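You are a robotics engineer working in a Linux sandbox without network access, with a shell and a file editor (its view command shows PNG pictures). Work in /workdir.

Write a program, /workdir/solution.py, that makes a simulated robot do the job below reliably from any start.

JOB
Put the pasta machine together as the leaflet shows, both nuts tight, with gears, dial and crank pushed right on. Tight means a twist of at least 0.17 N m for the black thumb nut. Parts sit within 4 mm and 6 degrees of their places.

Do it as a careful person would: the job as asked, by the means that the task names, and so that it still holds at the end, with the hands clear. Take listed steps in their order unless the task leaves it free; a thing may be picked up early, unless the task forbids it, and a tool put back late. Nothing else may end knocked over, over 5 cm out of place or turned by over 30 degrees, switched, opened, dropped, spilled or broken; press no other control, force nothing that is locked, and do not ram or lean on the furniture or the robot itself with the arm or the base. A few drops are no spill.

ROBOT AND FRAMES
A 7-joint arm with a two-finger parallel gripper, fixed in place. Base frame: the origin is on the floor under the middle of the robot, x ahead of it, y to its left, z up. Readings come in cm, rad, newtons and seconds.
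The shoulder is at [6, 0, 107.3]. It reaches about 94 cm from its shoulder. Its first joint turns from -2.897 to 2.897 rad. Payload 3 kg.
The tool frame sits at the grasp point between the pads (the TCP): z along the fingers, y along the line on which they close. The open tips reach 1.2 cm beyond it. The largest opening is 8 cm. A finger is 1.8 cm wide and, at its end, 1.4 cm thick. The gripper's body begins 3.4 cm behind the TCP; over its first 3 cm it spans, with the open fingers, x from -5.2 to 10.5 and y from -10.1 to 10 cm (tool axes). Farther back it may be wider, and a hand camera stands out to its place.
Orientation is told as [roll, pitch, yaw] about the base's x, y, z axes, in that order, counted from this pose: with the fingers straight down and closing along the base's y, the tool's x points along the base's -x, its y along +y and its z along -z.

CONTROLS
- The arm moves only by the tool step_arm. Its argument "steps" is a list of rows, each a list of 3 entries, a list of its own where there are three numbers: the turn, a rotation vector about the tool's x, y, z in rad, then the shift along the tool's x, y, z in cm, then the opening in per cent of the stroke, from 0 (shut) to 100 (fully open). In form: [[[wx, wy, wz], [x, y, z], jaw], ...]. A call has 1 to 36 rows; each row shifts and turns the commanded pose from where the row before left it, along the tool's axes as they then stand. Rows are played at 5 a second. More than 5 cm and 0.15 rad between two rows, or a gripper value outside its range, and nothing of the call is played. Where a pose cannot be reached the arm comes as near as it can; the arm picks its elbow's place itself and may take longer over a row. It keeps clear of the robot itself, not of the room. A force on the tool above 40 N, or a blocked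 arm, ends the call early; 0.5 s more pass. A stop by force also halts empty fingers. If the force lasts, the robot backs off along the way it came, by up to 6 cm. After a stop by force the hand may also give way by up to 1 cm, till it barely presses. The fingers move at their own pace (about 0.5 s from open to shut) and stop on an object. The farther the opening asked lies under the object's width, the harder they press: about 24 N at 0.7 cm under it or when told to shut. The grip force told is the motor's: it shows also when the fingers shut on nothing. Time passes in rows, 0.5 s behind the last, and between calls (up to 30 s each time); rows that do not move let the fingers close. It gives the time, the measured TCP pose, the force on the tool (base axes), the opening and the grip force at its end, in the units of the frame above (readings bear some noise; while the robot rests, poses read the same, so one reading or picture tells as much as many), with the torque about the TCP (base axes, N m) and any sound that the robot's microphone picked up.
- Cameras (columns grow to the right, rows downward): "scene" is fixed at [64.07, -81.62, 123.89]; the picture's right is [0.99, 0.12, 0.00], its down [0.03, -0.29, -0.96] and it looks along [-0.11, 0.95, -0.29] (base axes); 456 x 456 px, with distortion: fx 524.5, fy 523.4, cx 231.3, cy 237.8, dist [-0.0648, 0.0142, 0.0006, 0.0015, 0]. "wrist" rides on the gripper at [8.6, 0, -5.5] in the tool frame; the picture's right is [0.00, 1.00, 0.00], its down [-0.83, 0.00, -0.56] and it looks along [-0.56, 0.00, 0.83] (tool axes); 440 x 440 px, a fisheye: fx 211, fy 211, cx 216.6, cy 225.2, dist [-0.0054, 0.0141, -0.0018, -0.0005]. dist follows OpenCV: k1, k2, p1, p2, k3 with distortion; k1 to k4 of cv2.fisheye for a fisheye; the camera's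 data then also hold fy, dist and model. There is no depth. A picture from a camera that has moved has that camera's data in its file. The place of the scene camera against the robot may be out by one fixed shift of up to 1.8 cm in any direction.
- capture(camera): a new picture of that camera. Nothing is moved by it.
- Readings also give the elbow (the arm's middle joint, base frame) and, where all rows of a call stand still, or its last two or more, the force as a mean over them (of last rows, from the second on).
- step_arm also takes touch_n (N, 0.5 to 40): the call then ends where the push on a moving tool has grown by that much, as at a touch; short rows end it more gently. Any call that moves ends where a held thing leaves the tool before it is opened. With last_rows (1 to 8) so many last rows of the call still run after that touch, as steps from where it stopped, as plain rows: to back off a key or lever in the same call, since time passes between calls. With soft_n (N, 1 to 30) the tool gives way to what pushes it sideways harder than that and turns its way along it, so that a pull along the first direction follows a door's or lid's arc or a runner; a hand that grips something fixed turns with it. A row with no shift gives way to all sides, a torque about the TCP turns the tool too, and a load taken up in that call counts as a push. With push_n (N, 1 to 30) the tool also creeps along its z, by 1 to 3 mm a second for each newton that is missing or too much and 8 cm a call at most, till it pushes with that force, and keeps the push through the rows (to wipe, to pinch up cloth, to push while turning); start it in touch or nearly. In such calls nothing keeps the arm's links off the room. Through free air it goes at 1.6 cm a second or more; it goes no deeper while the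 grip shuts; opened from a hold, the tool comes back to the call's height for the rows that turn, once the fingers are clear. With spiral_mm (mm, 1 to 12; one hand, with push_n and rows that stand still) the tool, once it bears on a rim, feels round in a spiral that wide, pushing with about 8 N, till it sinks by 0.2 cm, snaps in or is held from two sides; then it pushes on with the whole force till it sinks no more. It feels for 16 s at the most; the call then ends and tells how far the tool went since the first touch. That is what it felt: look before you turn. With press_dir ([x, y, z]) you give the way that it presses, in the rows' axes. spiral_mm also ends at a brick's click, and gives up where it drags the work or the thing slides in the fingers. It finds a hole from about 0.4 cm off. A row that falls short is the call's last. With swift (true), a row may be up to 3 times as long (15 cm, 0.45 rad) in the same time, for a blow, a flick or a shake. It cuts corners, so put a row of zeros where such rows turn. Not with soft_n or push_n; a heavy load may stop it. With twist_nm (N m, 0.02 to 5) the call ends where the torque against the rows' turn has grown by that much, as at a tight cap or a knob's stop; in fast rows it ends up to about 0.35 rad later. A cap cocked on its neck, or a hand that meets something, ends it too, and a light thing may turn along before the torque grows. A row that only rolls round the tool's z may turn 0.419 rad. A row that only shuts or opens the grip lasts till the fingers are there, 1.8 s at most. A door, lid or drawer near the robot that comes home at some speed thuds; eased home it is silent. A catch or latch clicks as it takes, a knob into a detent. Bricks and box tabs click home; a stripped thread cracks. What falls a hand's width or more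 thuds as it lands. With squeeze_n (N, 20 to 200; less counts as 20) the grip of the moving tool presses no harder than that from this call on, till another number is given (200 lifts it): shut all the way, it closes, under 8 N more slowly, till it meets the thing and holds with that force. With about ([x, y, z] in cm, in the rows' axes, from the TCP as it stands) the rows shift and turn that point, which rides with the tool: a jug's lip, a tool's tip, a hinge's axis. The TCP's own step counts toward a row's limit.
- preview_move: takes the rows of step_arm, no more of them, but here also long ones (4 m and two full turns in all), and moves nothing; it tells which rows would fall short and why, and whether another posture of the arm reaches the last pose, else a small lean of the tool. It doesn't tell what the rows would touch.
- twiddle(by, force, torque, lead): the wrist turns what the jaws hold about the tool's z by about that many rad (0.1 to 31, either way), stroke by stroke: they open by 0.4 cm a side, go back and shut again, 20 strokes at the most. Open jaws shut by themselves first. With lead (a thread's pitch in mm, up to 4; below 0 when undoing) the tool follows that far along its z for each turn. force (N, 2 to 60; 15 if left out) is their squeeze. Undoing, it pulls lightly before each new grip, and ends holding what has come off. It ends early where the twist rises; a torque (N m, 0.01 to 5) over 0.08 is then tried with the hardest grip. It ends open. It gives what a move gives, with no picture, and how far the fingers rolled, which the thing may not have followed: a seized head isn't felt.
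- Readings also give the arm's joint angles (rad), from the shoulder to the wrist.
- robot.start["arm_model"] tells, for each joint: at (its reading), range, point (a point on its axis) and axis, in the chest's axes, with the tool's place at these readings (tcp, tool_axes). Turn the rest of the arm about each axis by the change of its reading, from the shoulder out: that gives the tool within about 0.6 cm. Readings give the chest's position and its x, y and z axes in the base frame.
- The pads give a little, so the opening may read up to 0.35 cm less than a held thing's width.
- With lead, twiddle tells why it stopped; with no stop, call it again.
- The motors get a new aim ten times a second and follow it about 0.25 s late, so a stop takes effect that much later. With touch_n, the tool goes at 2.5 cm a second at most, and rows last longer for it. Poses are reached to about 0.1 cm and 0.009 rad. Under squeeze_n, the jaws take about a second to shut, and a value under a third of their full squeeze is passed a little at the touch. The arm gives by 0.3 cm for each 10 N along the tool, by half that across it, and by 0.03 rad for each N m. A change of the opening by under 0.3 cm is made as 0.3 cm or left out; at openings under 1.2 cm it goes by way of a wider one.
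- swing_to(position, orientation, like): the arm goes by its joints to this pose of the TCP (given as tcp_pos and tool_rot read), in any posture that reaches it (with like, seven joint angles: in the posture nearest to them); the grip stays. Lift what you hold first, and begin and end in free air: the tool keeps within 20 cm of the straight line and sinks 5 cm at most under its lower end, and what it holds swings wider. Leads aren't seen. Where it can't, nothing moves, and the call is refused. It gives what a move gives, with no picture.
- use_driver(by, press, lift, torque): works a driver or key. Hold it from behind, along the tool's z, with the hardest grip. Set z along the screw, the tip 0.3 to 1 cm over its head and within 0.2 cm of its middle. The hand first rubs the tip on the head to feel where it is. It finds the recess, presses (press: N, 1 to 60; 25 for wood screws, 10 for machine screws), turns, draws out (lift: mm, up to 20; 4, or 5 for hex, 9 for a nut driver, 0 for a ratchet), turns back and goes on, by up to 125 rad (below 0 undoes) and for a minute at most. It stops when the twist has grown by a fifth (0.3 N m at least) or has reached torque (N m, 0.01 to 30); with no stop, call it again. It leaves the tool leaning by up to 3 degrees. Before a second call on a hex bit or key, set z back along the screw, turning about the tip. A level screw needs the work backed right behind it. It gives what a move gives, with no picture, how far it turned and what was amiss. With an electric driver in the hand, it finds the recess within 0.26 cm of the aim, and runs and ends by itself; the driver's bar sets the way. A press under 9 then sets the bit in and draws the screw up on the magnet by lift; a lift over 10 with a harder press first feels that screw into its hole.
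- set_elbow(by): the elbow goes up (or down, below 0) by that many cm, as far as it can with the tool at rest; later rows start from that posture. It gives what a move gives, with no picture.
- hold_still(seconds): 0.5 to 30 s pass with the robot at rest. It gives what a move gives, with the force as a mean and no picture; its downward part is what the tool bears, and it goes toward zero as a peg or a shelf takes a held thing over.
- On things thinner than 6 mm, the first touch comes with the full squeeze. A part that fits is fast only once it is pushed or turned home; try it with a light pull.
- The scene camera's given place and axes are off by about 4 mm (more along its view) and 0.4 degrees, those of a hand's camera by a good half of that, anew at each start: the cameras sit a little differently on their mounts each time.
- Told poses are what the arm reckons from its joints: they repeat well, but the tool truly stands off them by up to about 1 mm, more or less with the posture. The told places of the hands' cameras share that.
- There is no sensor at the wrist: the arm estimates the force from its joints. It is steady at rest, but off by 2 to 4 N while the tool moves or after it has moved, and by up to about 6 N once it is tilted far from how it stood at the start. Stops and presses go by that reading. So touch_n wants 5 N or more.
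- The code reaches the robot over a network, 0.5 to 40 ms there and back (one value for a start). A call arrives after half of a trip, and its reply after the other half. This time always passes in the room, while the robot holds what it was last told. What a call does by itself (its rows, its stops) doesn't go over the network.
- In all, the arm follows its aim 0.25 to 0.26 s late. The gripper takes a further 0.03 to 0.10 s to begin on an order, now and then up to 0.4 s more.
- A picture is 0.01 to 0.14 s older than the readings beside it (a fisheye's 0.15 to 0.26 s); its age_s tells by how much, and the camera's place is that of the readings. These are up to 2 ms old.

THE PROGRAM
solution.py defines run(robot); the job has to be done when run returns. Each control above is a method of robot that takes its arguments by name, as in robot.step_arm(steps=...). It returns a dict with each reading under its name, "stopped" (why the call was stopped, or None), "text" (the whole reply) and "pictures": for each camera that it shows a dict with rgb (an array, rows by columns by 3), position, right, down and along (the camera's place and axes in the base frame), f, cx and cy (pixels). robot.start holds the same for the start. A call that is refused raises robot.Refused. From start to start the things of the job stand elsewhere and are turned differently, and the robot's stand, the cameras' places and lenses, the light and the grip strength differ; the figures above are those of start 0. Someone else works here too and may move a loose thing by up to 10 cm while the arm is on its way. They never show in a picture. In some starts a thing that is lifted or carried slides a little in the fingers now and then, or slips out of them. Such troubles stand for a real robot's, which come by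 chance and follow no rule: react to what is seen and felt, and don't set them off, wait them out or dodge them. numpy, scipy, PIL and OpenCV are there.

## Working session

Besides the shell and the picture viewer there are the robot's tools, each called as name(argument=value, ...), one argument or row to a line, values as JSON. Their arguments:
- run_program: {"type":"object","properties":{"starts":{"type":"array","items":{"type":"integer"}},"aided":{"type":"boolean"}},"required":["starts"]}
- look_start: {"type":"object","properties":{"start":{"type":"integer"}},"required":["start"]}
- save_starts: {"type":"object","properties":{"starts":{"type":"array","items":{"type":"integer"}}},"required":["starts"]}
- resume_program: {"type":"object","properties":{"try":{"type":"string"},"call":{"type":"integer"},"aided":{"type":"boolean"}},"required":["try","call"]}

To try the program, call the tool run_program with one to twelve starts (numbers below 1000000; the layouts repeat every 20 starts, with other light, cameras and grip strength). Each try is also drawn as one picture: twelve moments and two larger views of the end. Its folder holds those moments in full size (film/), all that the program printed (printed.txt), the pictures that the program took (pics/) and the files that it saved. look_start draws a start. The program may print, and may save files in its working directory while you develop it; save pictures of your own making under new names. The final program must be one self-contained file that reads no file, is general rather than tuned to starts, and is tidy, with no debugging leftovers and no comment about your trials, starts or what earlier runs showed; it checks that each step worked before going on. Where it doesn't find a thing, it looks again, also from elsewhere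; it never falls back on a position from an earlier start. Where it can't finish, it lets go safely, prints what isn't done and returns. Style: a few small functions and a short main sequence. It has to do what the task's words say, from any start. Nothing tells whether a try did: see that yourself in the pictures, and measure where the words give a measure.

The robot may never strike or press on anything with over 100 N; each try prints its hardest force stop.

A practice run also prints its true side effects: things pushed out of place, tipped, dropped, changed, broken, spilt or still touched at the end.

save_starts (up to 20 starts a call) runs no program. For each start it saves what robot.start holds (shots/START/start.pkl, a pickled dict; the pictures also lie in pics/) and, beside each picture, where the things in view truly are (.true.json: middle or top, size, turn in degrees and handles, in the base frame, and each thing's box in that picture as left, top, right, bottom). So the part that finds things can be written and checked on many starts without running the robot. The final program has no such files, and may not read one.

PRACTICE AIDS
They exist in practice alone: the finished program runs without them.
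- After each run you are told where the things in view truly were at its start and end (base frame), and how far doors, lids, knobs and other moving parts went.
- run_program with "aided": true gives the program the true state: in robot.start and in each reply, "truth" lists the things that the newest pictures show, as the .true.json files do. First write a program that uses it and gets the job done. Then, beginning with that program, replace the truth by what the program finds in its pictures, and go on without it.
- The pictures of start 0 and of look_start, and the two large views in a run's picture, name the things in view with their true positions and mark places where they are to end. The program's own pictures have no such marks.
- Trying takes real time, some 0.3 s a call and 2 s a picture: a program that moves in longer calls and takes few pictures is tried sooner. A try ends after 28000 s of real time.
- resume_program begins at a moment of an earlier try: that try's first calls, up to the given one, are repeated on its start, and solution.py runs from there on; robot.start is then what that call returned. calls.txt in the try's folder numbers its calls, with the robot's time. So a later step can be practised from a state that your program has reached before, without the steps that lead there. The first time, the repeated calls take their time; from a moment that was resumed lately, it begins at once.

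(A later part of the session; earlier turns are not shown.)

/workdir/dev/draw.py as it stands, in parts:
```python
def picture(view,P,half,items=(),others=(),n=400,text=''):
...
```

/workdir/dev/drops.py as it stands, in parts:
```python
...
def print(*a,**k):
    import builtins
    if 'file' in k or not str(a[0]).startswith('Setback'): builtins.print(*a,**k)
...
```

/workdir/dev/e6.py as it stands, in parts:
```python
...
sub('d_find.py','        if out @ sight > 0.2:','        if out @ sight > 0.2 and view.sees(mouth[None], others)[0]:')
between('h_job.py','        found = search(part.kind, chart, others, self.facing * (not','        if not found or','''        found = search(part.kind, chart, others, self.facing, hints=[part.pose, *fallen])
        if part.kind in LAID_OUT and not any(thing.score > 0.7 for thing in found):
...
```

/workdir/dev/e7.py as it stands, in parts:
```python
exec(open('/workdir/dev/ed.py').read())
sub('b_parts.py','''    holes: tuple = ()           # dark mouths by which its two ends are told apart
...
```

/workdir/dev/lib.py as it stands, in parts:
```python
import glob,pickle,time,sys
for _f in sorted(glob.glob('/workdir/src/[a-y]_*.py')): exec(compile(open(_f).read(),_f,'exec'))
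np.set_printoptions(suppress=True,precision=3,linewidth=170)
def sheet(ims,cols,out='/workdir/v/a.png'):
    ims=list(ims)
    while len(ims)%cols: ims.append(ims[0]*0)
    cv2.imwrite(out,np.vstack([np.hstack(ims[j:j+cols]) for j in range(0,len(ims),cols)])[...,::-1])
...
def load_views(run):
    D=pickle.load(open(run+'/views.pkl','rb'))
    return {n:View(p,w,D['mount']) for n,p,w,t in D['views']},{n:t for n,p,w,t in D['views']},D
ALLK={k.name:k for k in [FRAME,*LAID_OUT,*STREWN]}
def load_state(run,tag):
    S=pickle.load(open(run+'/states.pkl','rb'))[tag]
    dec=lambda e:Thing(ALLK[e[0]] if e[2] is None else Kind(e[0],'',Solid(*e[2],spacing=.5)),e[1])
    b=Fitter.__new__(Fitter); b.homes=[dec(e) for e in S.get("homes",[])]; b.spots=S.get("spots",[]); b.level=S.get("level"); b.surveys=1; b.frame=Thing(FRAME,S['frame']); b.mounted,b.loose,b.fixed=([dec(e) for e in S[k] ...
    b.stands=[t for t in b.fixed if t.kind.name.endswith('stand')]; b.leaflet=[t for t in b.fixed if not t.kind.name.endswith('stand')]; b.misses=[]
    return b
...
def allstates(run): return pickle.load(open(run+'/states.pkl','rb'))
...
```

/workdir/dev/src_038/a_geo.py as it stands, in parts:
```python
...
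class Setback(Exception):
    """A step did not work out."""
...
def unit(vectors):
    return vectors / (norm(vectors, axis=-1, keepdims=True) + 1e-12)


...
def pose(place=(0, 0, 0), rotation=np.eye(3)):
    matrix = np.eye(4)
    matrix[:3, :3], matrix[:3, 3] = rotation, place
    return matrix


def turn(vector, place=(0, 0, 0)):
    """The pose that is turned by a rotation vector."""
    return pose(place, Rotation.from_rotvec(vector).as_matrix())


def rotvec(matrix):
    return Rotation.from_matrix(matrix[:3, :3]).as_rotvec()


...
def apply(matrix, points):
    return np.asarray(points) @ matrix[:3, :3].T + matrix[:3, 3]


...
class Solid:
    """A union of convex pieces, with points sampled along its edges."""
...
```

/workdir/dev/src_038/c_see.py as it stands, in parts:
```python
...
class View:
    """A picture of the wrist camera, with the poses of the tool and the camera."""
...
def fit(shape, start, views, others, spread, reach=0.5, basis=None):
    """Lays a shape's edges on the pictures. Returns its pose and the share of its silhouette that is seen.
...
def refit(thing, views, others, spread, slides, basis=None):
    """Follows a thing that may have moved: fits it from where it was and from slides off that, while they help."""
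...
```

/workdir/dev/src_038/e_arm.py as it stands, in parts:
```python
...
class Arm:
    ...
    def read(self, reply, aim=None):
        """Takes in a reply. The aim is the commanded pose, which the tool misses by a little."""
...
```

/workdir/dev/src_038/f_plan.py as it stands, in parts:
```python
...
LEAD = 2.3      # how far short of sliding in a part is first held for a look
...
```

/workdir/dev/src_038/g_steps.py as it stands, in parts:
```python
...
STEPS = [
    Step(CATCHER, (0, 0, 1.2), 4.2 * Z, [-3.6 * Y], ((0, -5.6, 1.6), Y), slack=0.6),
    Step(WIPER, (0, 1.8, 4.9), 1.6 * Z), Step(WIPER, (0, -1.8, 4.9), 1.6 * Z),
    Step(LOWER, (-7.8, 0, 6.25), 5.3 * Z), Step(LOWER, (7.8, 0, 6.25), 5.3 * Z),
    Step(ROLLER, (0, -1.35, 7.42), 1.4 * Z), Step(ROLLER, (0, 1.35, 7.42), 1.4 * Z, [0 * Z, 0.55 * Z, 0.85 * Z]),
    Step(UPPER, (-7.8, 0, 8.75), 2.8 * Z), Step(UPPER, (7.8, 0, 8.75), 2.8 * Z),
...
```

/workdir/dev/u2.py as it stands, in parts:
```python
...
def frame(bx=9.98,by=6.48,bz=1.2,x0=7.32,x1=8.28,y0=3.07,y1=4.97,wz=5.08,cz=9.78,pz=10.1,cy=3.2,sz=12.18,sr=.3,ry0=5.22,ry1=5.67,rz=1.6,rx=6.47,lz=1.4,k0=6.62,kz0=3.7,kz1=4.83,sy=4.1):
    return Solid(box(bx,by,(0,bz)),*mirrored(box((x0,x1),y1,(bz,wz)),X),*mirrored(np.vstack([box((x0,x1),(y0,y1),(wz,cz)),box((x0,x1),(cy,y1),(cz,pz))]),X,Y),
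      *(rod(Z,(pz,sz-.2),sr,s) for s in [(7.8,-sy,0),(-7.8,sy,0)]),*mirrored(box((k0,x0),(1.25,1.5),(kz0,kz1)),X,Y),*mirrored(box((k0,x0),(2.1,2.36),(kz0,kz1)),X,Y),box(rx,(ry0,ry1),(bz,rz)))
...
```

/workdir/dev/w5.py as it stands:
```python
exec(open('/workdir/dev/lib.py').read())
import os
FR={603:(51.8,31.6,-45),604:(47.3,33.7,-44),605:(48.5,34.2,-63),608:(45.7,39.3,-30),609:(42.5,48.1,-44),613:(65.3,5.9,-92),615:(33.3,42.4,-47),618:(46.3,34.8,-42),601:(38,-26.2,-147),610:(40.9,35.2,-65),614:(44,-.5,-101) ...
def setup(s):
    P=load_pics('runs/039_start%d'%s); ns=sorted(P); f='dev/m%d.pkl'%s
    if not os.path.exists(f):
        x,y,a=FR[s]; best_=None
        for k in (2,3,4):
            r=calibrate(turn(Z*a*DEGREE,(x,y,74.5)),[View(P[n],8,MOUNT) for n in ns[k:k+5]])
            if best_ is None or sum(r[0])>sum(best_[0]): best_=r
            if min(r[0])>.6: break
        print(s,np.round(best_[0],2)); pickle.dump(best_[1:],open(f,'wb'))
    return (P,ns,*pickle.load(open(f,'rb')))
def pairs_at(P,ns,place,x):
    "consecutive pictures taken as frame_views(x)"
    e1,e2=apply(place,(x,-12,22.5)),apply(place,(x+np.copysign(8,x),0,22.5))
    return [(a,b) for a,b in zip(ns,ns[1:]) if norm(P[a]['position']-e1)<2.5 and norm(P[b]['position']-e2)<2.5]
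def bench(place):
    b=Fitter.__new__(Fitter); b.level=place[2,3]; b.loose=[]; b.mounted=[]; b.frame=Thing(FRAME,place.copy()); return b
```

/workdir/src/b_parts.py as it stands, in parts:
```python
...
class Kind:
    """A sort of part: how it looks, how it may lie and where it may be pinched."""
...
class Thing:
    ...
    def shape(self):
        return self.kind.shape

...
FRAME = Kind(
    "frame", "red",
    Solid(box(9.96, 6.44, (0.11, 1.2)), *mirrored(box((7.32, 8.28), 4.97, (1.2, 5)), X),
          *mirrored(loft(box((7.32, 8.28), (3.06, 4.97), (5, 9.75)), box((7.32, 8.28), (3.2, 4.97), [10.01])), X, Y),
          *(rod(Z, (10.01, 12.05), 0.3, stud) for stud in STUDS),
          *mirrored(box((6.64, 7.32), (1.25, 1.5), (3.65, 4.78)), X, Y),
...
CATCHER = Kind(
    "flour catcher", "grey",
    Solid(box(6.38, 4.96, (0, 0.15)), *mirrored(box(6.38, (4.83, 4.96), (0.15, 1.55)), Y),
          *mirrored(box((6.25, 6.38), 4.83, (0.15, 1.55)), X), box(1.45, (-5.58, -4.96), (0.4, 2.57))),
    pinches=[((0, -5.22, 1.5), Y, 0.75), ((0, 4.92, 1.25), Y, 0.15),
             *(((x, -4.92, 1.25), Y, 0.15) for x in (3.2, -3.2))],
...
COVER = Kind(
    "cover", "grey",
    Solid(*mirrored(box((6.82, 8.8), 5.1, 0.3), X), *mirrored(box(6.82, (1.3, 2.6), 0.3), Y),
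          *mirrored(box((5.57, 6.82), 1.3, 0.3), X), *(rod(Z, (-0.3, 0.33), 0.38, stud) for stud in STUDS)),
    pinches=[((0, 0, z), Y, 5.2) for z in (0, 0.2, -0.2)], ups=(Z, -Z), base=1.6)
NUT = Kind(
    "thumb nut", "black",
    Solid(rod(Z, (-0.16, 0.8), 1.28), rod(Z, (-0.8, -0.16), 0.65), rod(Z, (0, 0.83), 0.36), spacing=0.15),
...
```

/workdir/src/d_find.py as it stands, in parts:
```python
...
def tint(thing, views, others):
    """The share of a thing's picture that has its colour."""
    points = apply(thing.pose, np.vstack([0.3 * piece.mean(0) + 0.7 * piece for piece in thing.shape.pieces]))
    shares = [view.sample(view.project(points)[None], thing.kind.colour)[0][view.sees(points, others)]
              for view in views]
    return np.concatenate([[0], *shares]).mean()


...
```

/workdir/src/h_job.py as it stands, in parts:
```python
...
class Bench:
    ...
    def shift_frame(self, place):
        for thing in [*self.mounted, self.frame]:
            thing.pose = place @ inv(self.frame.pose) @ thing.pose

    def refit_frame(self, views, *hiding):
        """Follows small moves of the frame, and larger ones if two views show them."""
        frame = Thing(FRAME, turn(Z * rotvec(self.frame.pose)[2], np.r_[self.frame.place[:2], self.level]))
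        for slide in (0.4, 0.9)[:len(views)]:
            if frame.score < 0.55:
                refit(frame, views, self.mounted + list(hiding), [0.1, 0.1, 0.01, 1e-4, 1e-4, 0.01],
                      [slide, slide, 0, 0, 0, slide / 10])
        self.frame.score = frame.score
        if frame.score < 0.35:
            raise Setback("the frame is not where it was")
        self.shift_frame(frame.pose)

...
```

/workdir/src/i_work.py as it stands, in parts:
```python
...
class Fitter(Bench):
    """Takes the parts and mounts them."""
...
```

```bash
cd /workdir; cat > dev/w7.py <<'E'
exec(open('/workdir/dev/w5.py').read())
ims=[]
for s,pair in ((601,(83,86)),(605,(94,96)),(610,(83,86)),(616,(79,84))):
    P,ns,place,mount=setup(s); b=bench(place); part=Thing(CATCHER,place@pose((0,0,1.2)))
    vs=[View(P[n],8,mount) for n in pair]; b.refit_frame(vs,part); T=b.frame.pose@pose((0,0,1.2))
    print(s,[(y,round(fit(CATCHER.shape,T@pose((0,y,0)),vs,[b.frame],[.05,.01,.05,.003,.003,.005],.2)[1],2)) for y in (-.5,-.4,-.3,-.2,-.1,0,.1,.2,.3)], tint(Thing(CATCHER,T),vs,[b.frame]))
    ims+=[picture(v,T[:3,3],8,[(CATCHER.shape,T)],[b.frame],440,'%d %d'%(s,n)) for v,n in zip(vs,pair)]
sheet(ims,4)
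E
python3 dev/w7.py; sed -n '/^class Solid/,/^class Kind/p' src/a_geo.py src/b_parts.py | head -120
```

```text
601 [(-0.5, np.float64(0.31)), (-0.4, np.float64(0.35)), (-0.3, np.float64(0.33)), (-0.2, np.float64(0.13)), (-0.1, np.float64(0.2)), (0, np.float64(0.33)), (0.1, np.float64(0.28)), (0.2, np.float64(0.28)), (0.3, np.float64(0.27))] 0.6685839964092029
605 [(-0.5, np.float64(0.35)), (-0.4, np.float64(0.32)), (-0.3, np.float64(0.35)), (-0.2, np.float64(0.27)), (-0.1, np.float64(0.31)), (0, np.float64(0.32)), (0.1, np.float64(0.33)), (0.2, np.float64(0.33)), (0.3, np.float64(0.25))] 0.48767350490184586
610 [(-0.5, np.float64(0.47)), (-0.4, np.float64(0.46)), (-0.3, np.float64(0.36)), (-0.2, np.float64(0.6)), (-0.1, np.float64(0.63)), (0, np.float64(0.69)), (0.1, np.float64(0.65)), (0.2, np.float64(0.56)), (0.3, np.float64(0.53))] 0.6324854154792643
616 [(-0.5, np.float64(0.4)), (-0.4, np.float64(0.42)), (-0.3, np.float64(0.39)), (-0.2, np.float64(0.43)), (-0.1, np.float64(0.42)), (0, np.float64(0.52)), (0.1, np.float64(0.48)), (0.2, np.float64(0.47)), (0.3, np.float64(0.42))] 0.7216853560353558
class Solid:
    """A union of convex pieces, with points sampled along its edges."""

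    def __init__(self, *pieces, spacing=0.25):
        hulls = [ConvexHull(piece) for piece in pieces]
        planes = [np.unique(hull.equations.round(6) + 0.0, axis=0) for hull in hulls]
        self.pieces, self.corners = pieces, np.vstack(pieces)
        self.radius = norm(self.corners, axis=1).max()
        self.planes = np.vstack(planes)
        self.first = np.cumsum([0] + [len(each) for each in planes[:-1]])
        edges = np.array([row for hull in hulls for row in self.sample(hull, spacing)]).transpose(1, 0, 2)
        point, _, one, two = edges
        buried = np.maximum(self.depth(point + 0.02 * one - 0.01 * two), self.depth(point + 0.02 * two - 0.01 * one))
        self.edges = edges[:, buried < 0]
        self.skin = np.vstack([self.corners, self.edges[0, ::2]])

    @staticmethod
    def sample(hull, spacing):
        """Yields points on a hull's edges, each with the edge's direction and its two faces' normals."""
        for face, others in enumerate(hull.neighbors):
            for corner, other in enumerate(others):
                one, two = hull.equations[[face, other], :3]
                if face < other and one @ two < 0.9999:
                    a, b = hull.points[np.delete(hull.simplices[face], corner)]
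                    count = max(1, round(norm(b - a) / spacing))
                    yield from ([a + (b - a) * (n + 0.5) / count, unit(b - a), one, two] for n in range(count))

    def depth(self, points):
        """How deep points lie inside (negative: outside)."""
        height = self.planes[:, :3] @ points.T + self.planes[:, 3:]
        return -np.maximum.reduceat(height, self.first).min(0)

    def hides(self, eye, points):
        """Which points are hidden from the eye."""
        slope = self.planes[:, :3] @ (points - eye).T + 1e-12
        crossing = -(self.planes[:, :3] @ eye + self.planes[:, 3] + 0.01)[:, None] / slope
        enter = np.maximum.reduceat(np.where(slope < 0, crossing, 0), self.first)
        leave = np.minimum.reduceat(np.where(slope > 0, crossing, 1), self.first)
        return (enter < leave).any(0)

    def outline(self, eye):
        """The edge points that the eye sees, their directions, and which lie on a silhouette."""
        point, tangent, one, two = self.edges
        sees_one, sees_two = dot(eye - point, one) > 0, dot(eye - point, two) > 0
        keep = np.where(dot(one, two) > 0.9, sees_one ^ sees_two, sees_one | sees_two)
        keep[keep] = ~self.hides(eye, point[keep])
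        return point[keep], tangent[keep], (sees_one ^ sees_two)[keep]


@lru_cache(None)
def hand(width, whole=True):
    """The gripper in the tool frame; the whole of it includes the camera and the wrist."""
    half = width / 2
    pad = loft(box(0.9, (half, half + 1.35), [1.2]), box(0.9, (half, half + 1.6), [-0.6]))
    knuckle = loft(box(1.05, (half + 0.25, half + 1.65), [-0.6]), box(1.05, (half + 0.25, half + 2.8), (-2.2, -3.4)))
    front = [*mirrored(pad, Y), *mirrored(knuckle, Y), loft(box(1.85, 10.1, (-3.4, -4)), box(2.4, 10.1, (-9, -10)))]
    rest = [box((-5.2, -2), 1.7, (-4.6, -10)), box((7.7, 10.5), 1.4, (-4.7, -8)),
            box((2, 7.7), 1.4, (-6.5, -10)), box(5, 5, (-10.5, -30))]
    return Solid(*front, *rest * whole, spacing=0.5)


# ---------------------------------------------------------------- the parts

TABLE, BOARD = 74.5, 75.3
STUDS = [(7.8, -4.1, 0), (-7.8, 4.1, 0)]
FLANGES = mirrored(box((0.55, 0.82), (2.72, 3.57), 1.23), X, Y)
BEARING = [box(0.55, 2.98, (-1.23, 0.78)), box(0.55, 0.83, (0.78, 1.23)),
           *mirrored(box(0.55, (1.87, 2.98), (0.78, 1.23)), Y), *FLANGES]
EDGE_PINCHES = [((0, 0, 0), Z, 2.46), *(((x, 0, 0.3), Y, 7.2) for x in (0, -0.4, 0.4))]
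HALF_TURN = [pose(), turn(Z * np.pi)]


def spun(axis, step=15):
    return [turn(axis * angle * DEGREE) for angle in range(0, 360, step)]


@dataclass(eq=False)
class Kind:
```

View /workdir/v/a.png

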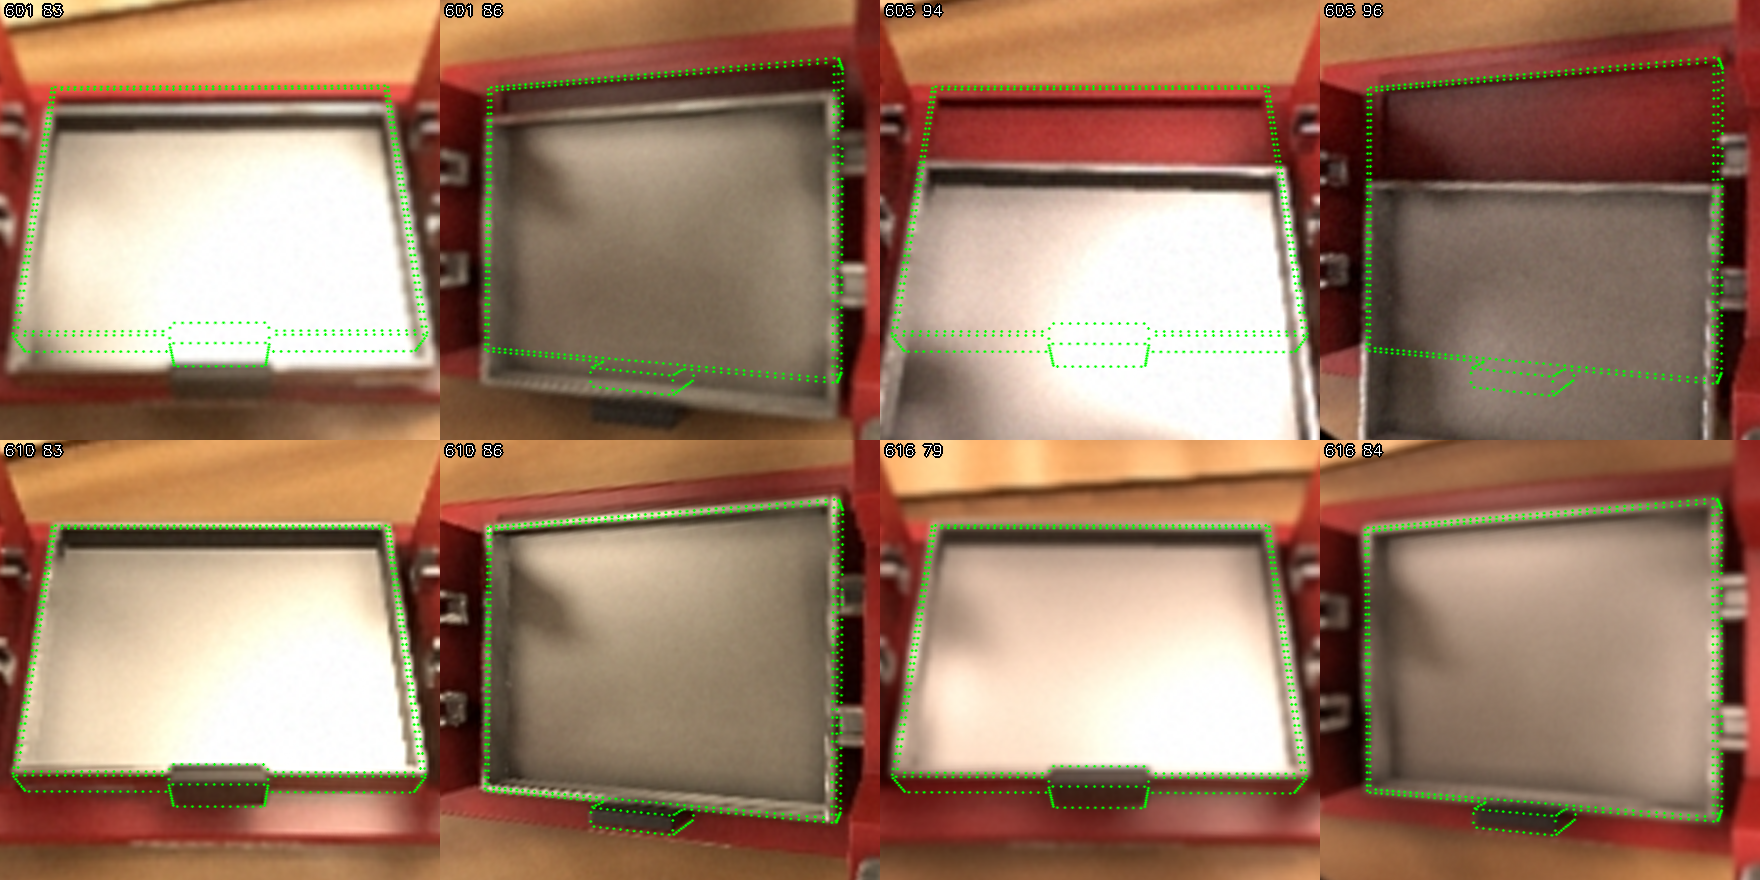

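```bash
cd /workdir; cp -r src dev/src_039; cat dev/ed.py; python3 - <<'E'
exec(open('/workdir/dev/ed.py').read())
import re
def rep(f,a,b):
    s=open('/workdir/src/'+f).read(); assert s.count(a)==1,(f,a,s.count(a)); open('/workdir/src/'+f,'w').write(s.replace(a,b))
rep('b_parts.py','NUT = Kind(\n','COVERED = Kind("covered frame", "red", Solid(*FRAME.shape.pieces, *(piece + 10.31 * Z for piece in COVER.shape.pieces)))\nNUT = Kind(\n')
rep('h_job.py','''        """Follows small moves of the frame, and larger ones if two views show them."""
        frame = Thing(FRAME, turn(Z * rotvec(self.frame.pose)[2], np.r_[self.frame.place[:2], self.level]))
''','''        """Follows small moves of the frame, and larger ones if two views show them; its cover counts as part of it."""
        others = [part for part in self.mounted if part.kind is not COVER]
        frame = Thing(FRAME if others == self.mounted else COVERED,
                      turn(Z * rotvec(self.frame.pose)[2], np.r_[self.frame.place[:2], self.level]))
''')
rep('h_job.py','''                refit(frame, views, self.mounted + list(hiding), [0.1, 0.1, 0.01, 1e-4, 1e-4, 0.01],
''','''                refit(frame, views, others + list(hiding), [0.1, 0.1, 0.01, 1e-4, 1e-4, 0.01],
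''')
E
grep -n "class Thing" -B2 -A8 src/b_parts.py; sed -i 's/^ALLK={k.name:k for k in \[FRAME,/ALLK={k.name:k for k in [FRAME,/' dev/lib.py
cat > dev/w8.py <<'E'
exec(open('/workdir/dev/lib.py').read())
NEW=COVERED
def old_refit(self, views, *hiding):
    frame = Thing(FRAME, turn(Z * rotvec(self.frame.pose)[2], np.r_[self.frame.place[:2], self.level]))
    for slide in (0.4, 0.9)[:len(views)]:
        if frame.score < 0.55:
            refit(frame, views, self.mounted + list(hiding), [0.1, 0.1, 0.01, 1e-4, 1e-4, 0.01],[slide, slide, 0, 0, 0, slide / 10])
    self.frame.score = frame.score
    if frame.score < 0.35: raise Setback("x")
    self.shift_frame(frame.pose)
for run in sys.argv[1:]:
    V,T,D=load_views(run); S=allstates(run); W={n:w for n,p,w,t in D['views']}
    for k in range(10,17):
        step=STEPS[k]; b=load_state(run,k); F0=b.frame.pose.copy(); seat=apply(F0,step.seat)
        ns=[n for n in sorted(V) if S[k]['call']<n<S[k+1]['call']]
        tr=[n for n in ns if W[n]<6 and norm(V[n].tool[:3,3]-seat)<10][:2]
        if len(tr)<2 or tr[1]-tr[0]>3: continue
        ins=[n for n in ns if n>tr[1]][:2]; line='%s %-6s'%(run[-3:],step.kind.name[:6])
        for f in (old_refit,Fitter.refit_frame):
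            b=load_state(run,k); vs=[]; out=unit(step.way)
            for j,n in enumerate(tr):
                vs.append(V[n]); h=Thing(step.kind,F0@pose(step.seat+step.way+LEAD*out*(1-j)))
                try: f(b,vs,h)
                except Setback: pass
            L=inv(F0)@b.frame.pose; e=apply(L,step.seat)-step.seat; line+=' | %5.2f %5.2f %4.1f sc %.2f'%(*e[:2],np.degrees(rotvec(L)[2]),b.frame.score)
            try: f(b,[V[n] for n in ins],Thing(step.kind,F0@pose(step.seat)))
            except Setback: pass
            L=inv(F0)@b.frame.pose; e=apply(L,step.seat)-step.seat; line+=' > %5.2f %5.2f %4.1f sc %.2f'%(*e[:2],np.degrees(rotvec(L)[2]),b.frame.score)
        print(line,flush=True)
E
R=(runs/037_start*); (python3 dev/w8.py ${R[@]:0:6} > dev/o1.txt 2>&1 & python3 dev/w8.py ${R[@]:6:6} > dev/o2.txt 2>&1; wait); cat dev/o1.txt dev/o2.txt | sort -k2,2 -s
```

```text
def sub(f,a,b,n=1):
    f='/workdir/src/'+f if '/' not in f else f
    s=open(f).read(); assert a in s,(f,a); open(f,'w').write(s.replace(a,b,n))
def between(f,a,b,new):
    f='/workdir/src/'+f if '/' not in f else f
    s=open(f).read(); i=s.index(a); j=s.index(b,i) if b else len(s); open(f,'w').write(s[:i]+new+s[j:])
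29-
30-@dataclass(eq=False)
31:class Thing:
32-    kind: Kind
33-    pose: np.ndarray
34-    score: float = 0            # how well it matched the pictures
35-
36-    @property
37-    def shape(self):
38-        return self.kind.shape
39-
500 crank  | -0.10  0.08 -1.0 sc 0.85 > -0.01  0.04 -0.2 sc 0.92 | -0.09  0.01 -0.4 sc 0.80 > -0.01  0.02 -0.1 sc 0.89
501 crank  | -0.07  0.01 -0.2 sc 0.90 > -0.01  0.02 -0.0 sc 0.76 | -0.01  0.04 -0.2 sc 0.71 > -0.01  0.04 -0.1 sc 0.79
502 crank  | -0.02  0.07 -0.6 sc 0.81 > -0.01  0.04 -0.0 sc 0.88 | -0.02  0.02 -0.1 sc 0.86 > -0.01  0.05 -0.0 sc 0.87
506 crank  | -0.03  0.06 -0.4 sc 0.92 >  0.03  0.06 -0.1 sc 0.90 |  0.01  0.07 -0.3 sc 0.77 >  0.05  0.05 -0.1 sc 0.86
507 crank  | -0.01 -0.04 -0.2 sc 0.75 > -0.01  0.00  0.0 sc 0.67 |  0.00  0.00 -0.5 sc 0.69 >  0.03  0.03 -0.0 sc 0.71
510 crank  | -0.03  0.03 -0.5 sc 0.78 >  0.04 -0.01 -0.1 sc 0.67 | -0.01  0.04 -0.5 sc 0.66 >  0.05  0.00 -0.1 sc 0.73
511 crank  | -0.08 -0.05 -0.0 sc 0.87 >  0.00  0.01  0.1 sc 0.82 |  0.00 -0.01 -0.2 sc 0.58 >  0.02  0.01  0.0 sc 0.79
512 crank  | -0.07  0.03 -0.1 sc 0.80 >  0.02  0.00 -0.1 sc 0.89 | -0.00  0.10 -0.6 sc 0.74 >  0.04  0.03 -0.1 sc 0.88
514 crank  | -0.06 -0.08  0.0 sc 0.83 >  0.00 -0.00 -0.0 sc 0.86 | -0.02 -0.05 -0.2 sc 0.77 >  0.02  0.03 -0.1 sc 0.88
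516 crank  | -0.08 -0.03  0.2 sc 0.93 >  0.00 -0.03  0.6 sc 0.86 | -0.04 -0.02  0.2 sc 0.81 >  0.02 -0.02  0.6 sc 0.89
517 crank  | -0.06 -0.02 -0.1 sc 0.95 > -0.00  0.01 -0.0 sc 0.84 | -0.03  0.01 -0.3 sc 0.79 > -0.00  0.01 -0.0 sc 0.83
519 crank  | -0.07 -0.00 -0.2 sc 0.89 >  0.02  0.03 -0.1 sc 0.87 | -0.02  0.04 -0.4 sc 0.74 >  0.03  0.06 -0.2 sc 0.86
500 dial   |  0.06 -0.01 -0.3 sc 0.75 >  0.06  0.09  0.1 sc 0.89 |  0.06 -0.01 -0.2 sc 0.70 >  0.04  0.09  0.1 sc 0.88
501 dial   |  0.03  0.04 -0.2 sc 0.63 >  0.07  0.15 -0.1 sc 0.85 |  0.05  0.04 -0.2 sc 0.61 >  0.09  0.17 -0.1 sc 0.82
502 dial   |  0.09  0.06 -0.3 sc 0.86 >  0.08  0.06 -0.1 sc 0.92 |  0.03  0.01  0.0 sc 0.83 >  0.09  0.07 -0.1 sc 0.89
506 dial   |  0.07 -0.00 -0.2 sc 0.86 >  0.09 -0.05 -0.0 sc 0.88 |  0.11 -0.03  0.1 sc 0.79 >  0.10 -0.06 -0.1 sc 0.85
507 dial   |  0.21  0.03 -0.1 sc 0.64 >  0.25  0.07 -0.2 sc 0.79 |  0.30 -0.10 -0.2 sc 0.54 >  0.28  0.08 -0.1 sc 0.74
510 dial   |  0.09 -0.02 -0.2 sc 0.81 >  0.19 -0.05 -0.1 sc 0.75 |  0.09 -0.02 -0.2 sc 0.56 >  0.21 -0.04 -0.1 sc 0.74
511 dial   | -0.02 -0.01 -0.3 sc 0.83 >  0.08  0.13 -0.2 sc 0.89 |  0.07 -0.02 -0.1 sc 0.71 >  0.08  0.12 -0.1 sc 0.78
512 dial   |  0.04  0.04 -0.1 sc 0.87 >  0.07  0.02 -0.0 sc 0.90 |  0.05  0.04 -0.0 sc 0.71 >  0.10  0.05 -0.0 sc 0.85
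514 dial   | -0.07 -0.01 -0.4 sc 0.82 > -0.04  0.19 -0.2 sc 0.93 | -0.04 -0.02 -0.2 sc 0.71 > -0.02  0.19 -0.4 sc 0.75
516 dial   |  0.03 -0.05 -0.2 sc 0.79 >  0.11  0.13 -0.7 sc 0.67 |  0.07 -0.05 -0.1 sc 0.66 >  0.09  0.14 -0.2 sc 0.91
517 dial   |  0.14 -0.08 -0.4 sc 0.84 >  0.11  0.02 -0.0 sc 0.93 |  0.10 -0.00  0.0 sc 0.80 >  0.11  0.03 -0.1 sc 0.93
519 dial   | -0.02  0.10 -0.3 sc 0.92 >  0.09  0.11 -0.1 sc 0.94 |  0.06  0.07  0.2 sc 0.66 >  0.11  0.13 -0.1 sc 0.86
500 gear   | -0.09 -0.04 -0.4 sc 0.64 >  0.01 -0.16 -0.6 sc 0.77 | -0.09 -0.04 -0.4 sc 0.68 >  0.03 -0.15 -0.5 sc 0.80
500 gear   | -0.04 -0.06 -0.2 sc 0.68 >  0.02 -0.03 -0.0 sc 0.83 | -0.03 -0.06 -0.2 sc 0.75 >  0.03 -0.01  0.1 sc 0.83
501 gear   | -0.16 -0.02  0.0 sc 0.59 > -0.03 -0.04 -0.0 sc 0.84 |  0.00 -0.02 -0.1 sc 0.69 >  0.02 -0.08 -0.1 sc 0.78
501 gear   | -0.06  0.01  0.1 sc 0.57 > -0.00 -0.04 -0.1 sc 0.82 | -0.02 -0.03 -0.1 sc 0.57 >  0.03 -0.07 -0.2 sc 0.78
502 gear   | -0.14 -0.07 -0.2 sc 0.60 >  0.01 -0.05 -0.1 sc 0.83 | -0.12 -0.05  0.5 sc 0.65 >  0.01 -0.04  0.0 sc 0.73
502 gear   | -0.17  0.09  0.0 sc 0.53 > -0.01  0.03  0.0 sc 0.81 | -0.19  0.08 -0.1 sc 0.63 > -0.04  0.09 -0.0 sc 0.71
506 gear   | -0.09 -0.05  0.3 sc 0.68 > -0.04 -0.02 -0.0 sc 0.79 | -0.06 -0.05  0.2 sc 0.71 >  0.03 -0.08 -0.2 sc 0.76
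506 gear   | -0.19  0.09 -0.1 sc 0.83 > -0.04  0.01 -0.0 sc 0.81 | -0.19  0.09 -0.1 sc 0.86 > -0.03 -0.00 -0.1 sc 0.66
507 gear   | -0.32 -0.07 -0.4 sc 0.68 > -0.14 -0.02 -0.1 sc 0.65 |  0.06 -0.06 -0.4 sc 0.55 > -0.00 -0.05 -0.1 sc 0.66
507 gear   | -0.20  0.05 -0.1 sc 0.76 >  0.03 -0.03 -0.0 sc 0.69 | -0.20  0.05 -0.1 sc 0.74 >  0.14 -0.01  0.1 sc 0.58
510 gear   | -0.04  0.08 -0.2 sc 0.51 > -0.37  0.05  0.1 sc 0.70 | -0.04  0.08 -0.2 sc 0.50 > -0.36  0.04  0.1 sc 0.65
510 gear   | -0.17  0.04 -0.2 sc 0.71 > -0.03 -0.00 -0.0 sc 0.68 | -0.18  0.04 -0.2 sc 0.69 > -0.02 -0.02 -0.1 sc 0.67
511 gear   | -0.16 -0.04  0.2 sc 0.63 > -0.05 -0.07 -0.1 sc 0.84 | -0.14 -0.05 -0.1 sc 0.62 > -0.00 -0.09 -0.1 sc 0.82
511 gear   | -0.16  0.11 -0.1 sc 0.74 > -0.01  0.03 -0.0 sc 0.75 | -0.16  0.11 -0.1 sc 0.76 >  0.02  0.02 -0.1 sc 0.75
512 gear   | -0.19 -0.12 -0.1 sc 0.73 > -0.04 -0.02 -0.2 sc 0.87 | -0.19 -0.12  0.1 sc 0.73 > -0.04 -0.01 -0.2 sc 0.78
512 gear   | -0.11  0.03  0.0 sc 0.75 >  0.01  0.00 -0.0 sc 0.83 | -0.09  0.02 -0.1 sc 0.78 >  0.02 -0.01 -0.1 sc 0.84
514 gear   |  0.03 -0.08 -0.3 sc 0.61 >  0.04 -0.03  0.0 sc 0.88 |  0.01 -0.07 -0.0 sc 0.73 >  0.08 -0.03  0.1 sc 0.86
514 gear   | -0.23 -0.08 -0.2 sc 0.63 > -0.04  0.02  0.0 sc 0.84 | -0.15 -0.06 -0.4 sc 0.64 >  0.02  0.01  0.0 sc 0.85
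516 gear   | -0.08 -0.06 -0.3 sc 0.66 >  0.01 -0.08 -0.1 sc 0.80 |  0.07 -0.04 -0.3 sc 0.68 >  0.05 -0.10 -0.2 sc 0.86
516 gear   | -0.14 -0.03  0.1 sc 0.78 > -0.03  0.03  0.0 sc 0.83 | -0.13 -0.02  0.1 sc 0.79 > -0.00  0.03 -0.0 sc 0.86
517 gear   | -0.19 -0.18 -0.3 sc 0.65 > -0.04 -0.07 -0.2 sc 0.80 |  0.10 -0.04 -0.4 sc 0.62 >  0.01 -0.05 -0.2 sc 0.82
517 gear   | -0.15  0.11  0.0 sc 0.73 >  0.01  0.05  0.1 sc 0.76 | -0.14  0.11  0.0 sc 0.74 >  0.03  0.04  0.1 sc 0.81
519 gear   | -0.11 -0.03  0.7 sc 0.61 >  0.01 -0.07 -0.0 sc 0.86 |  0.08 -0.03 -0.4 sc 0.68 >  0.04 -0.05 -0.1 sc 0.79
519 gear   | -0.18 -0.01 -0.0 sc 0.71 > -0.06  0.03 -0.1 sc 0.86 | -0.18 -0.01 -0.1 sc 0.76 > -0.04  0.05 -0.1 sc 0.75
500 hopper | -0.03 -0.04 -0.1 sc 0.90 > -0.07 -0.06  0.3 sc 0.79 | -0.05 -0.06  0.2 sc 0.85 > -0.04 -0.05  0.4 sc 0.81
501 hopper |  0.00 -0.00 -0.0 sc 0.91 > -0.02 -0.04  0.2 sc 0.82 | -0.01  0.00 -0.2 sc 0.86 > -0.00 -0.03 -0.0 sc 0.84
502 hopper | -0.16  0.00 -0.1 sc 0.82 > -0.07 -0.03 -0.0 sc 0.83 | -0.06  0.00  0.1 sc 0.78 > -0.04 -0.02  0.1 sc 0.79
506 hopper | -0.05 -0.01  0.1 sc 0.87 > -0.03  0.01  0.3 sc 0.85 | -0.03 -0.02  0.1 sc 0.76 > -0.01 -0.04  0.1 sc 0.82
507 hopper | -0.02 -0.01 -0.3 sc 0.83 > -0.04 -0.03  0.2 sc 0.73 | -0.04 -0.02 -0.3 sc 0.81 > -0.03 -0.03  0.1 sc 0.73
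510 hopper | -0.02  0.00 -0.3 sc 0.88 > -0.08  0.03 -0.0 sc 0.81 | -0.04 -0.02 -0.6 sc 0.83 > -0.07  0.01 -0.1 sc 0.76
511 hopper |  0.00 -0.08  0.1 sc 0.79 > -0.03 -0.06  0.3 sc 0.84 | -0.01 -0.09 -0.1 sc 0.80 > -0.01 -0.06  0.3 sc 0.82
512 hopper | -0.04 -0.04  0.1 sc 0.78 > -0.03 -0.03  0.2 sc 0.83 | -0.01  0.05 -0.4 sc 0.68 > -0.01 -0.01 -0.0 sc 0.82
514 hopper | -0.02 -0.09  0.1 sc 0.90 > -0.08 -0.11  0.2 sc 0.82 | -0.06 -0.09  0.1 sc 0.90 > -0.02 -0.08  0.4 sc 0.72
516 hopper |  0.02 -0.05 -0.0 sc 0.92 > -0.02 -0.07  0.2 sc 0.86 | -0.00 -0.05 -0.1 sc 0.87 > -0.01 -0.06  0.1 sc 0.86
517 hopper |  0.03 -0.09 -0.2 sc 0.82 > -0.01 -0.09  0.1 sc 0.85 |  0.01 -0.12 -0.2 sc 0.79 > -0.03 -0.08 -0.1 sc 0.88
519 hopper | -0.05 -0.05 -0.0 sc 0.91 > -0.04 -0.09  0.1 sc 0.92 | -0.05 -0.04 -0.1 sc 0.89 > -0.03 -0.07  0.2 sc 0.87
500 thumb  | -0.01 -0.09 -0.4 sc 0.72 > -0.03 -0.15 -0.4 sc 0.82 |  0.05  0.03  0.2 sc 0.79 >  0.01 -0.09 -0.2 sc 0.84
500 thumb  | -0.04 -0.00  0.1 sc 0.89 >  0.02  0.06  0.1 sc 0.88 |  0.04 -0.00  0.2 sc 0.86 >  0.04  0.04  0.2 sc 0.84
501 thumb  |  0.01  0.06  0.1 sc 0.67 >  0.00 -0.03  0.0 sc 0.80 | -0.01 -0.07 -0.3 sc 0.81 >  0.03 -0.04 -0.1 sc 0.79
501 thumb  |  0.02  0.02  0.1 sc 0.79 >  0.08  0.11 -0.2 sc 0.87 |  0.11  0.17 -0.5 sc 0.77 >  0.12  0.16 -0.3 sc 0.87
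502 thumb  | -0.06  0.00 -0.1 sc 0.85 > -0.05 -0.06 -0.4 sc 0.83 | -0.10  0.09 -0.1 sc 0.75 > -0.06  0.05 -0.2 sc 0.66
502 thumb  | -0.00 -0.01  0.1 sc 0.93 >  0.01  0.03  0.2 sc 0.89 |  0.05  0.12 -0.1 sc 0.87 >  0.03  0.05  0.1 sc 0.86
506 thumb  | -0.00  0.04  0.1 sc 0.79 > -0.06 -0.04 -0.1 sc 0.84 |  0.02 -0.02 -0.0 sc 0.80 > -0.01 -0.13 -0.4 sc 0.80
506 thumb  | -0.00 -0.05 -0.0 sc 0.89 >  0.05  0.01 -0.1 sc 0.89 |  0.05 -0.05 -0.3 sc 0.76 >  0.06 -0.03 -0.2 sc 0.86
507 thumb  | -0.07 -0.01 -0.2 sc 0.76 > -0.08 -0.10 -0.5 sc 0.78 | -0.04  0.04 -0.1 sc 0.61 > -0.05 -0.06 -0.4 sc 0.67
507 thumb  |  0.03 -0.03  0.2 sc 0.80 >  0.08  0.04  0.0 sc 0.80 |  0.14  0.17 -0.3 sc 0.72 >  0.12  0.10 -0.1 sc 0.75
510 thumb  | -0.00  0.04  0.2 sc 0.68 > -0.09 -0.04 -0.0 sc 0.76 | -0.00 -0.01 -0.0 sc 0.63 > -0.08 -0.08 -0.2 sc 0.72
510 thumb  |  0.12 -0.05 -0.0 sc 0.55 >  0.16 -0.06 -0.1 sc 0.72 |  0.11 -0.04 -0.0 sc 0.38 >  0.18 -0.05 -0.2 sc 0.78
511 thumb  | -0.03 -0.07 -0.3 sc 0.69 > -0.05 -0.06 -0.1 sc 0.84 | -0.03 -0.04 -0.2 sc 0.75 > -0.01 -0.10 -0.2 sc 0.79
511 thumb  |  0.00  0.05 -0.1 sc 0.91 >  0.08  0.10 -0.2 sc 0.84 |  0.07 -0.02  0.1 sc 0.78 >  0.07  0.04 -0.0 sc 0.82
512 thumb  | -0.05 -0.09 -0.3 sc 0.79 > -0.07 -0.07 -0.3 sc 0.89 | -0.04 -0.00 -0.1 sc 0.80 > -0.07 -0.06 -0.3 sc 0.89
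512 thumb  |  0.04 -0.08  0.0 sc 0.93 >  0.04 -0.02 -0.1 sc 0.88 |  0.08 -0.02 -0.2 sc 0.84 >  0.07  0.01 -0.2 sc 0.87
514 thumb  |  0.01  0.01 -0.1 sc 0.80 >  0.01 -0.02  0.1 sc 0.84 |  0.03  0.04 -0.1 sc 0.79 >  0.04  0.01  0.1 sc 0.85
514 thumb  | -0.01  0.08 -0.1 sc 0.87 >  0.02  0.16 -0.2 sc 0.89 |  0.06  0.20 -0.3 sc 0.85 >  0.03  0.18 -0.2 sc 0.89
516 thumb  |  0.01  0.00  0.1 sc 0.77 >  0.03 -0.01 -0.0 sc 0.80 |  0.01 -0.02 -0.1 sc 0.80 >  0.05 -0.03 -0.1 sc 0.85
516 thumb  | -0.01  0.01 -0.0 sc 0.91 > -0.03  0.03  0.5 sc 0.91 |  0.07  0.05 -0.1 sc 0.78 > -0.01  0.03  0.4 sc 0.89
517 thumb  | -0.05 -0.01  0.0 sc 0.78 > -0.06 -0.07 -0.1 sc 0.82 | -0.05 -0.01 -0.0 sc 0.79 > -0.05 -0.08 -0.2 sc 0.85
517 thumb  |  0.10  0.04 -0.1 sc 0.68 >  0.09  0.07 -0.1 sc 0.84 |  0.10  0.04 -0.2 sc 0.73 >  0.08  0.05 -0.1 sc 0.85
519 thumb  | -0.02 -0.06 -0.2 sc 0.81 > -0.00 -0.11 -0.3 sc 0.89 |  0.01  0.02 -0.0 sc 0.75 >  0.02 -0.05 -0.2 sc 0.76
519 thumb  |  0.04  0.08 -0.2 sc 0.76 >  0.09  0.18 -0.3 sc 0.89 |  0.04  0.08 -0.2 sc 0.77 >  0.09  0.20 -0.3 sc 0.90
```

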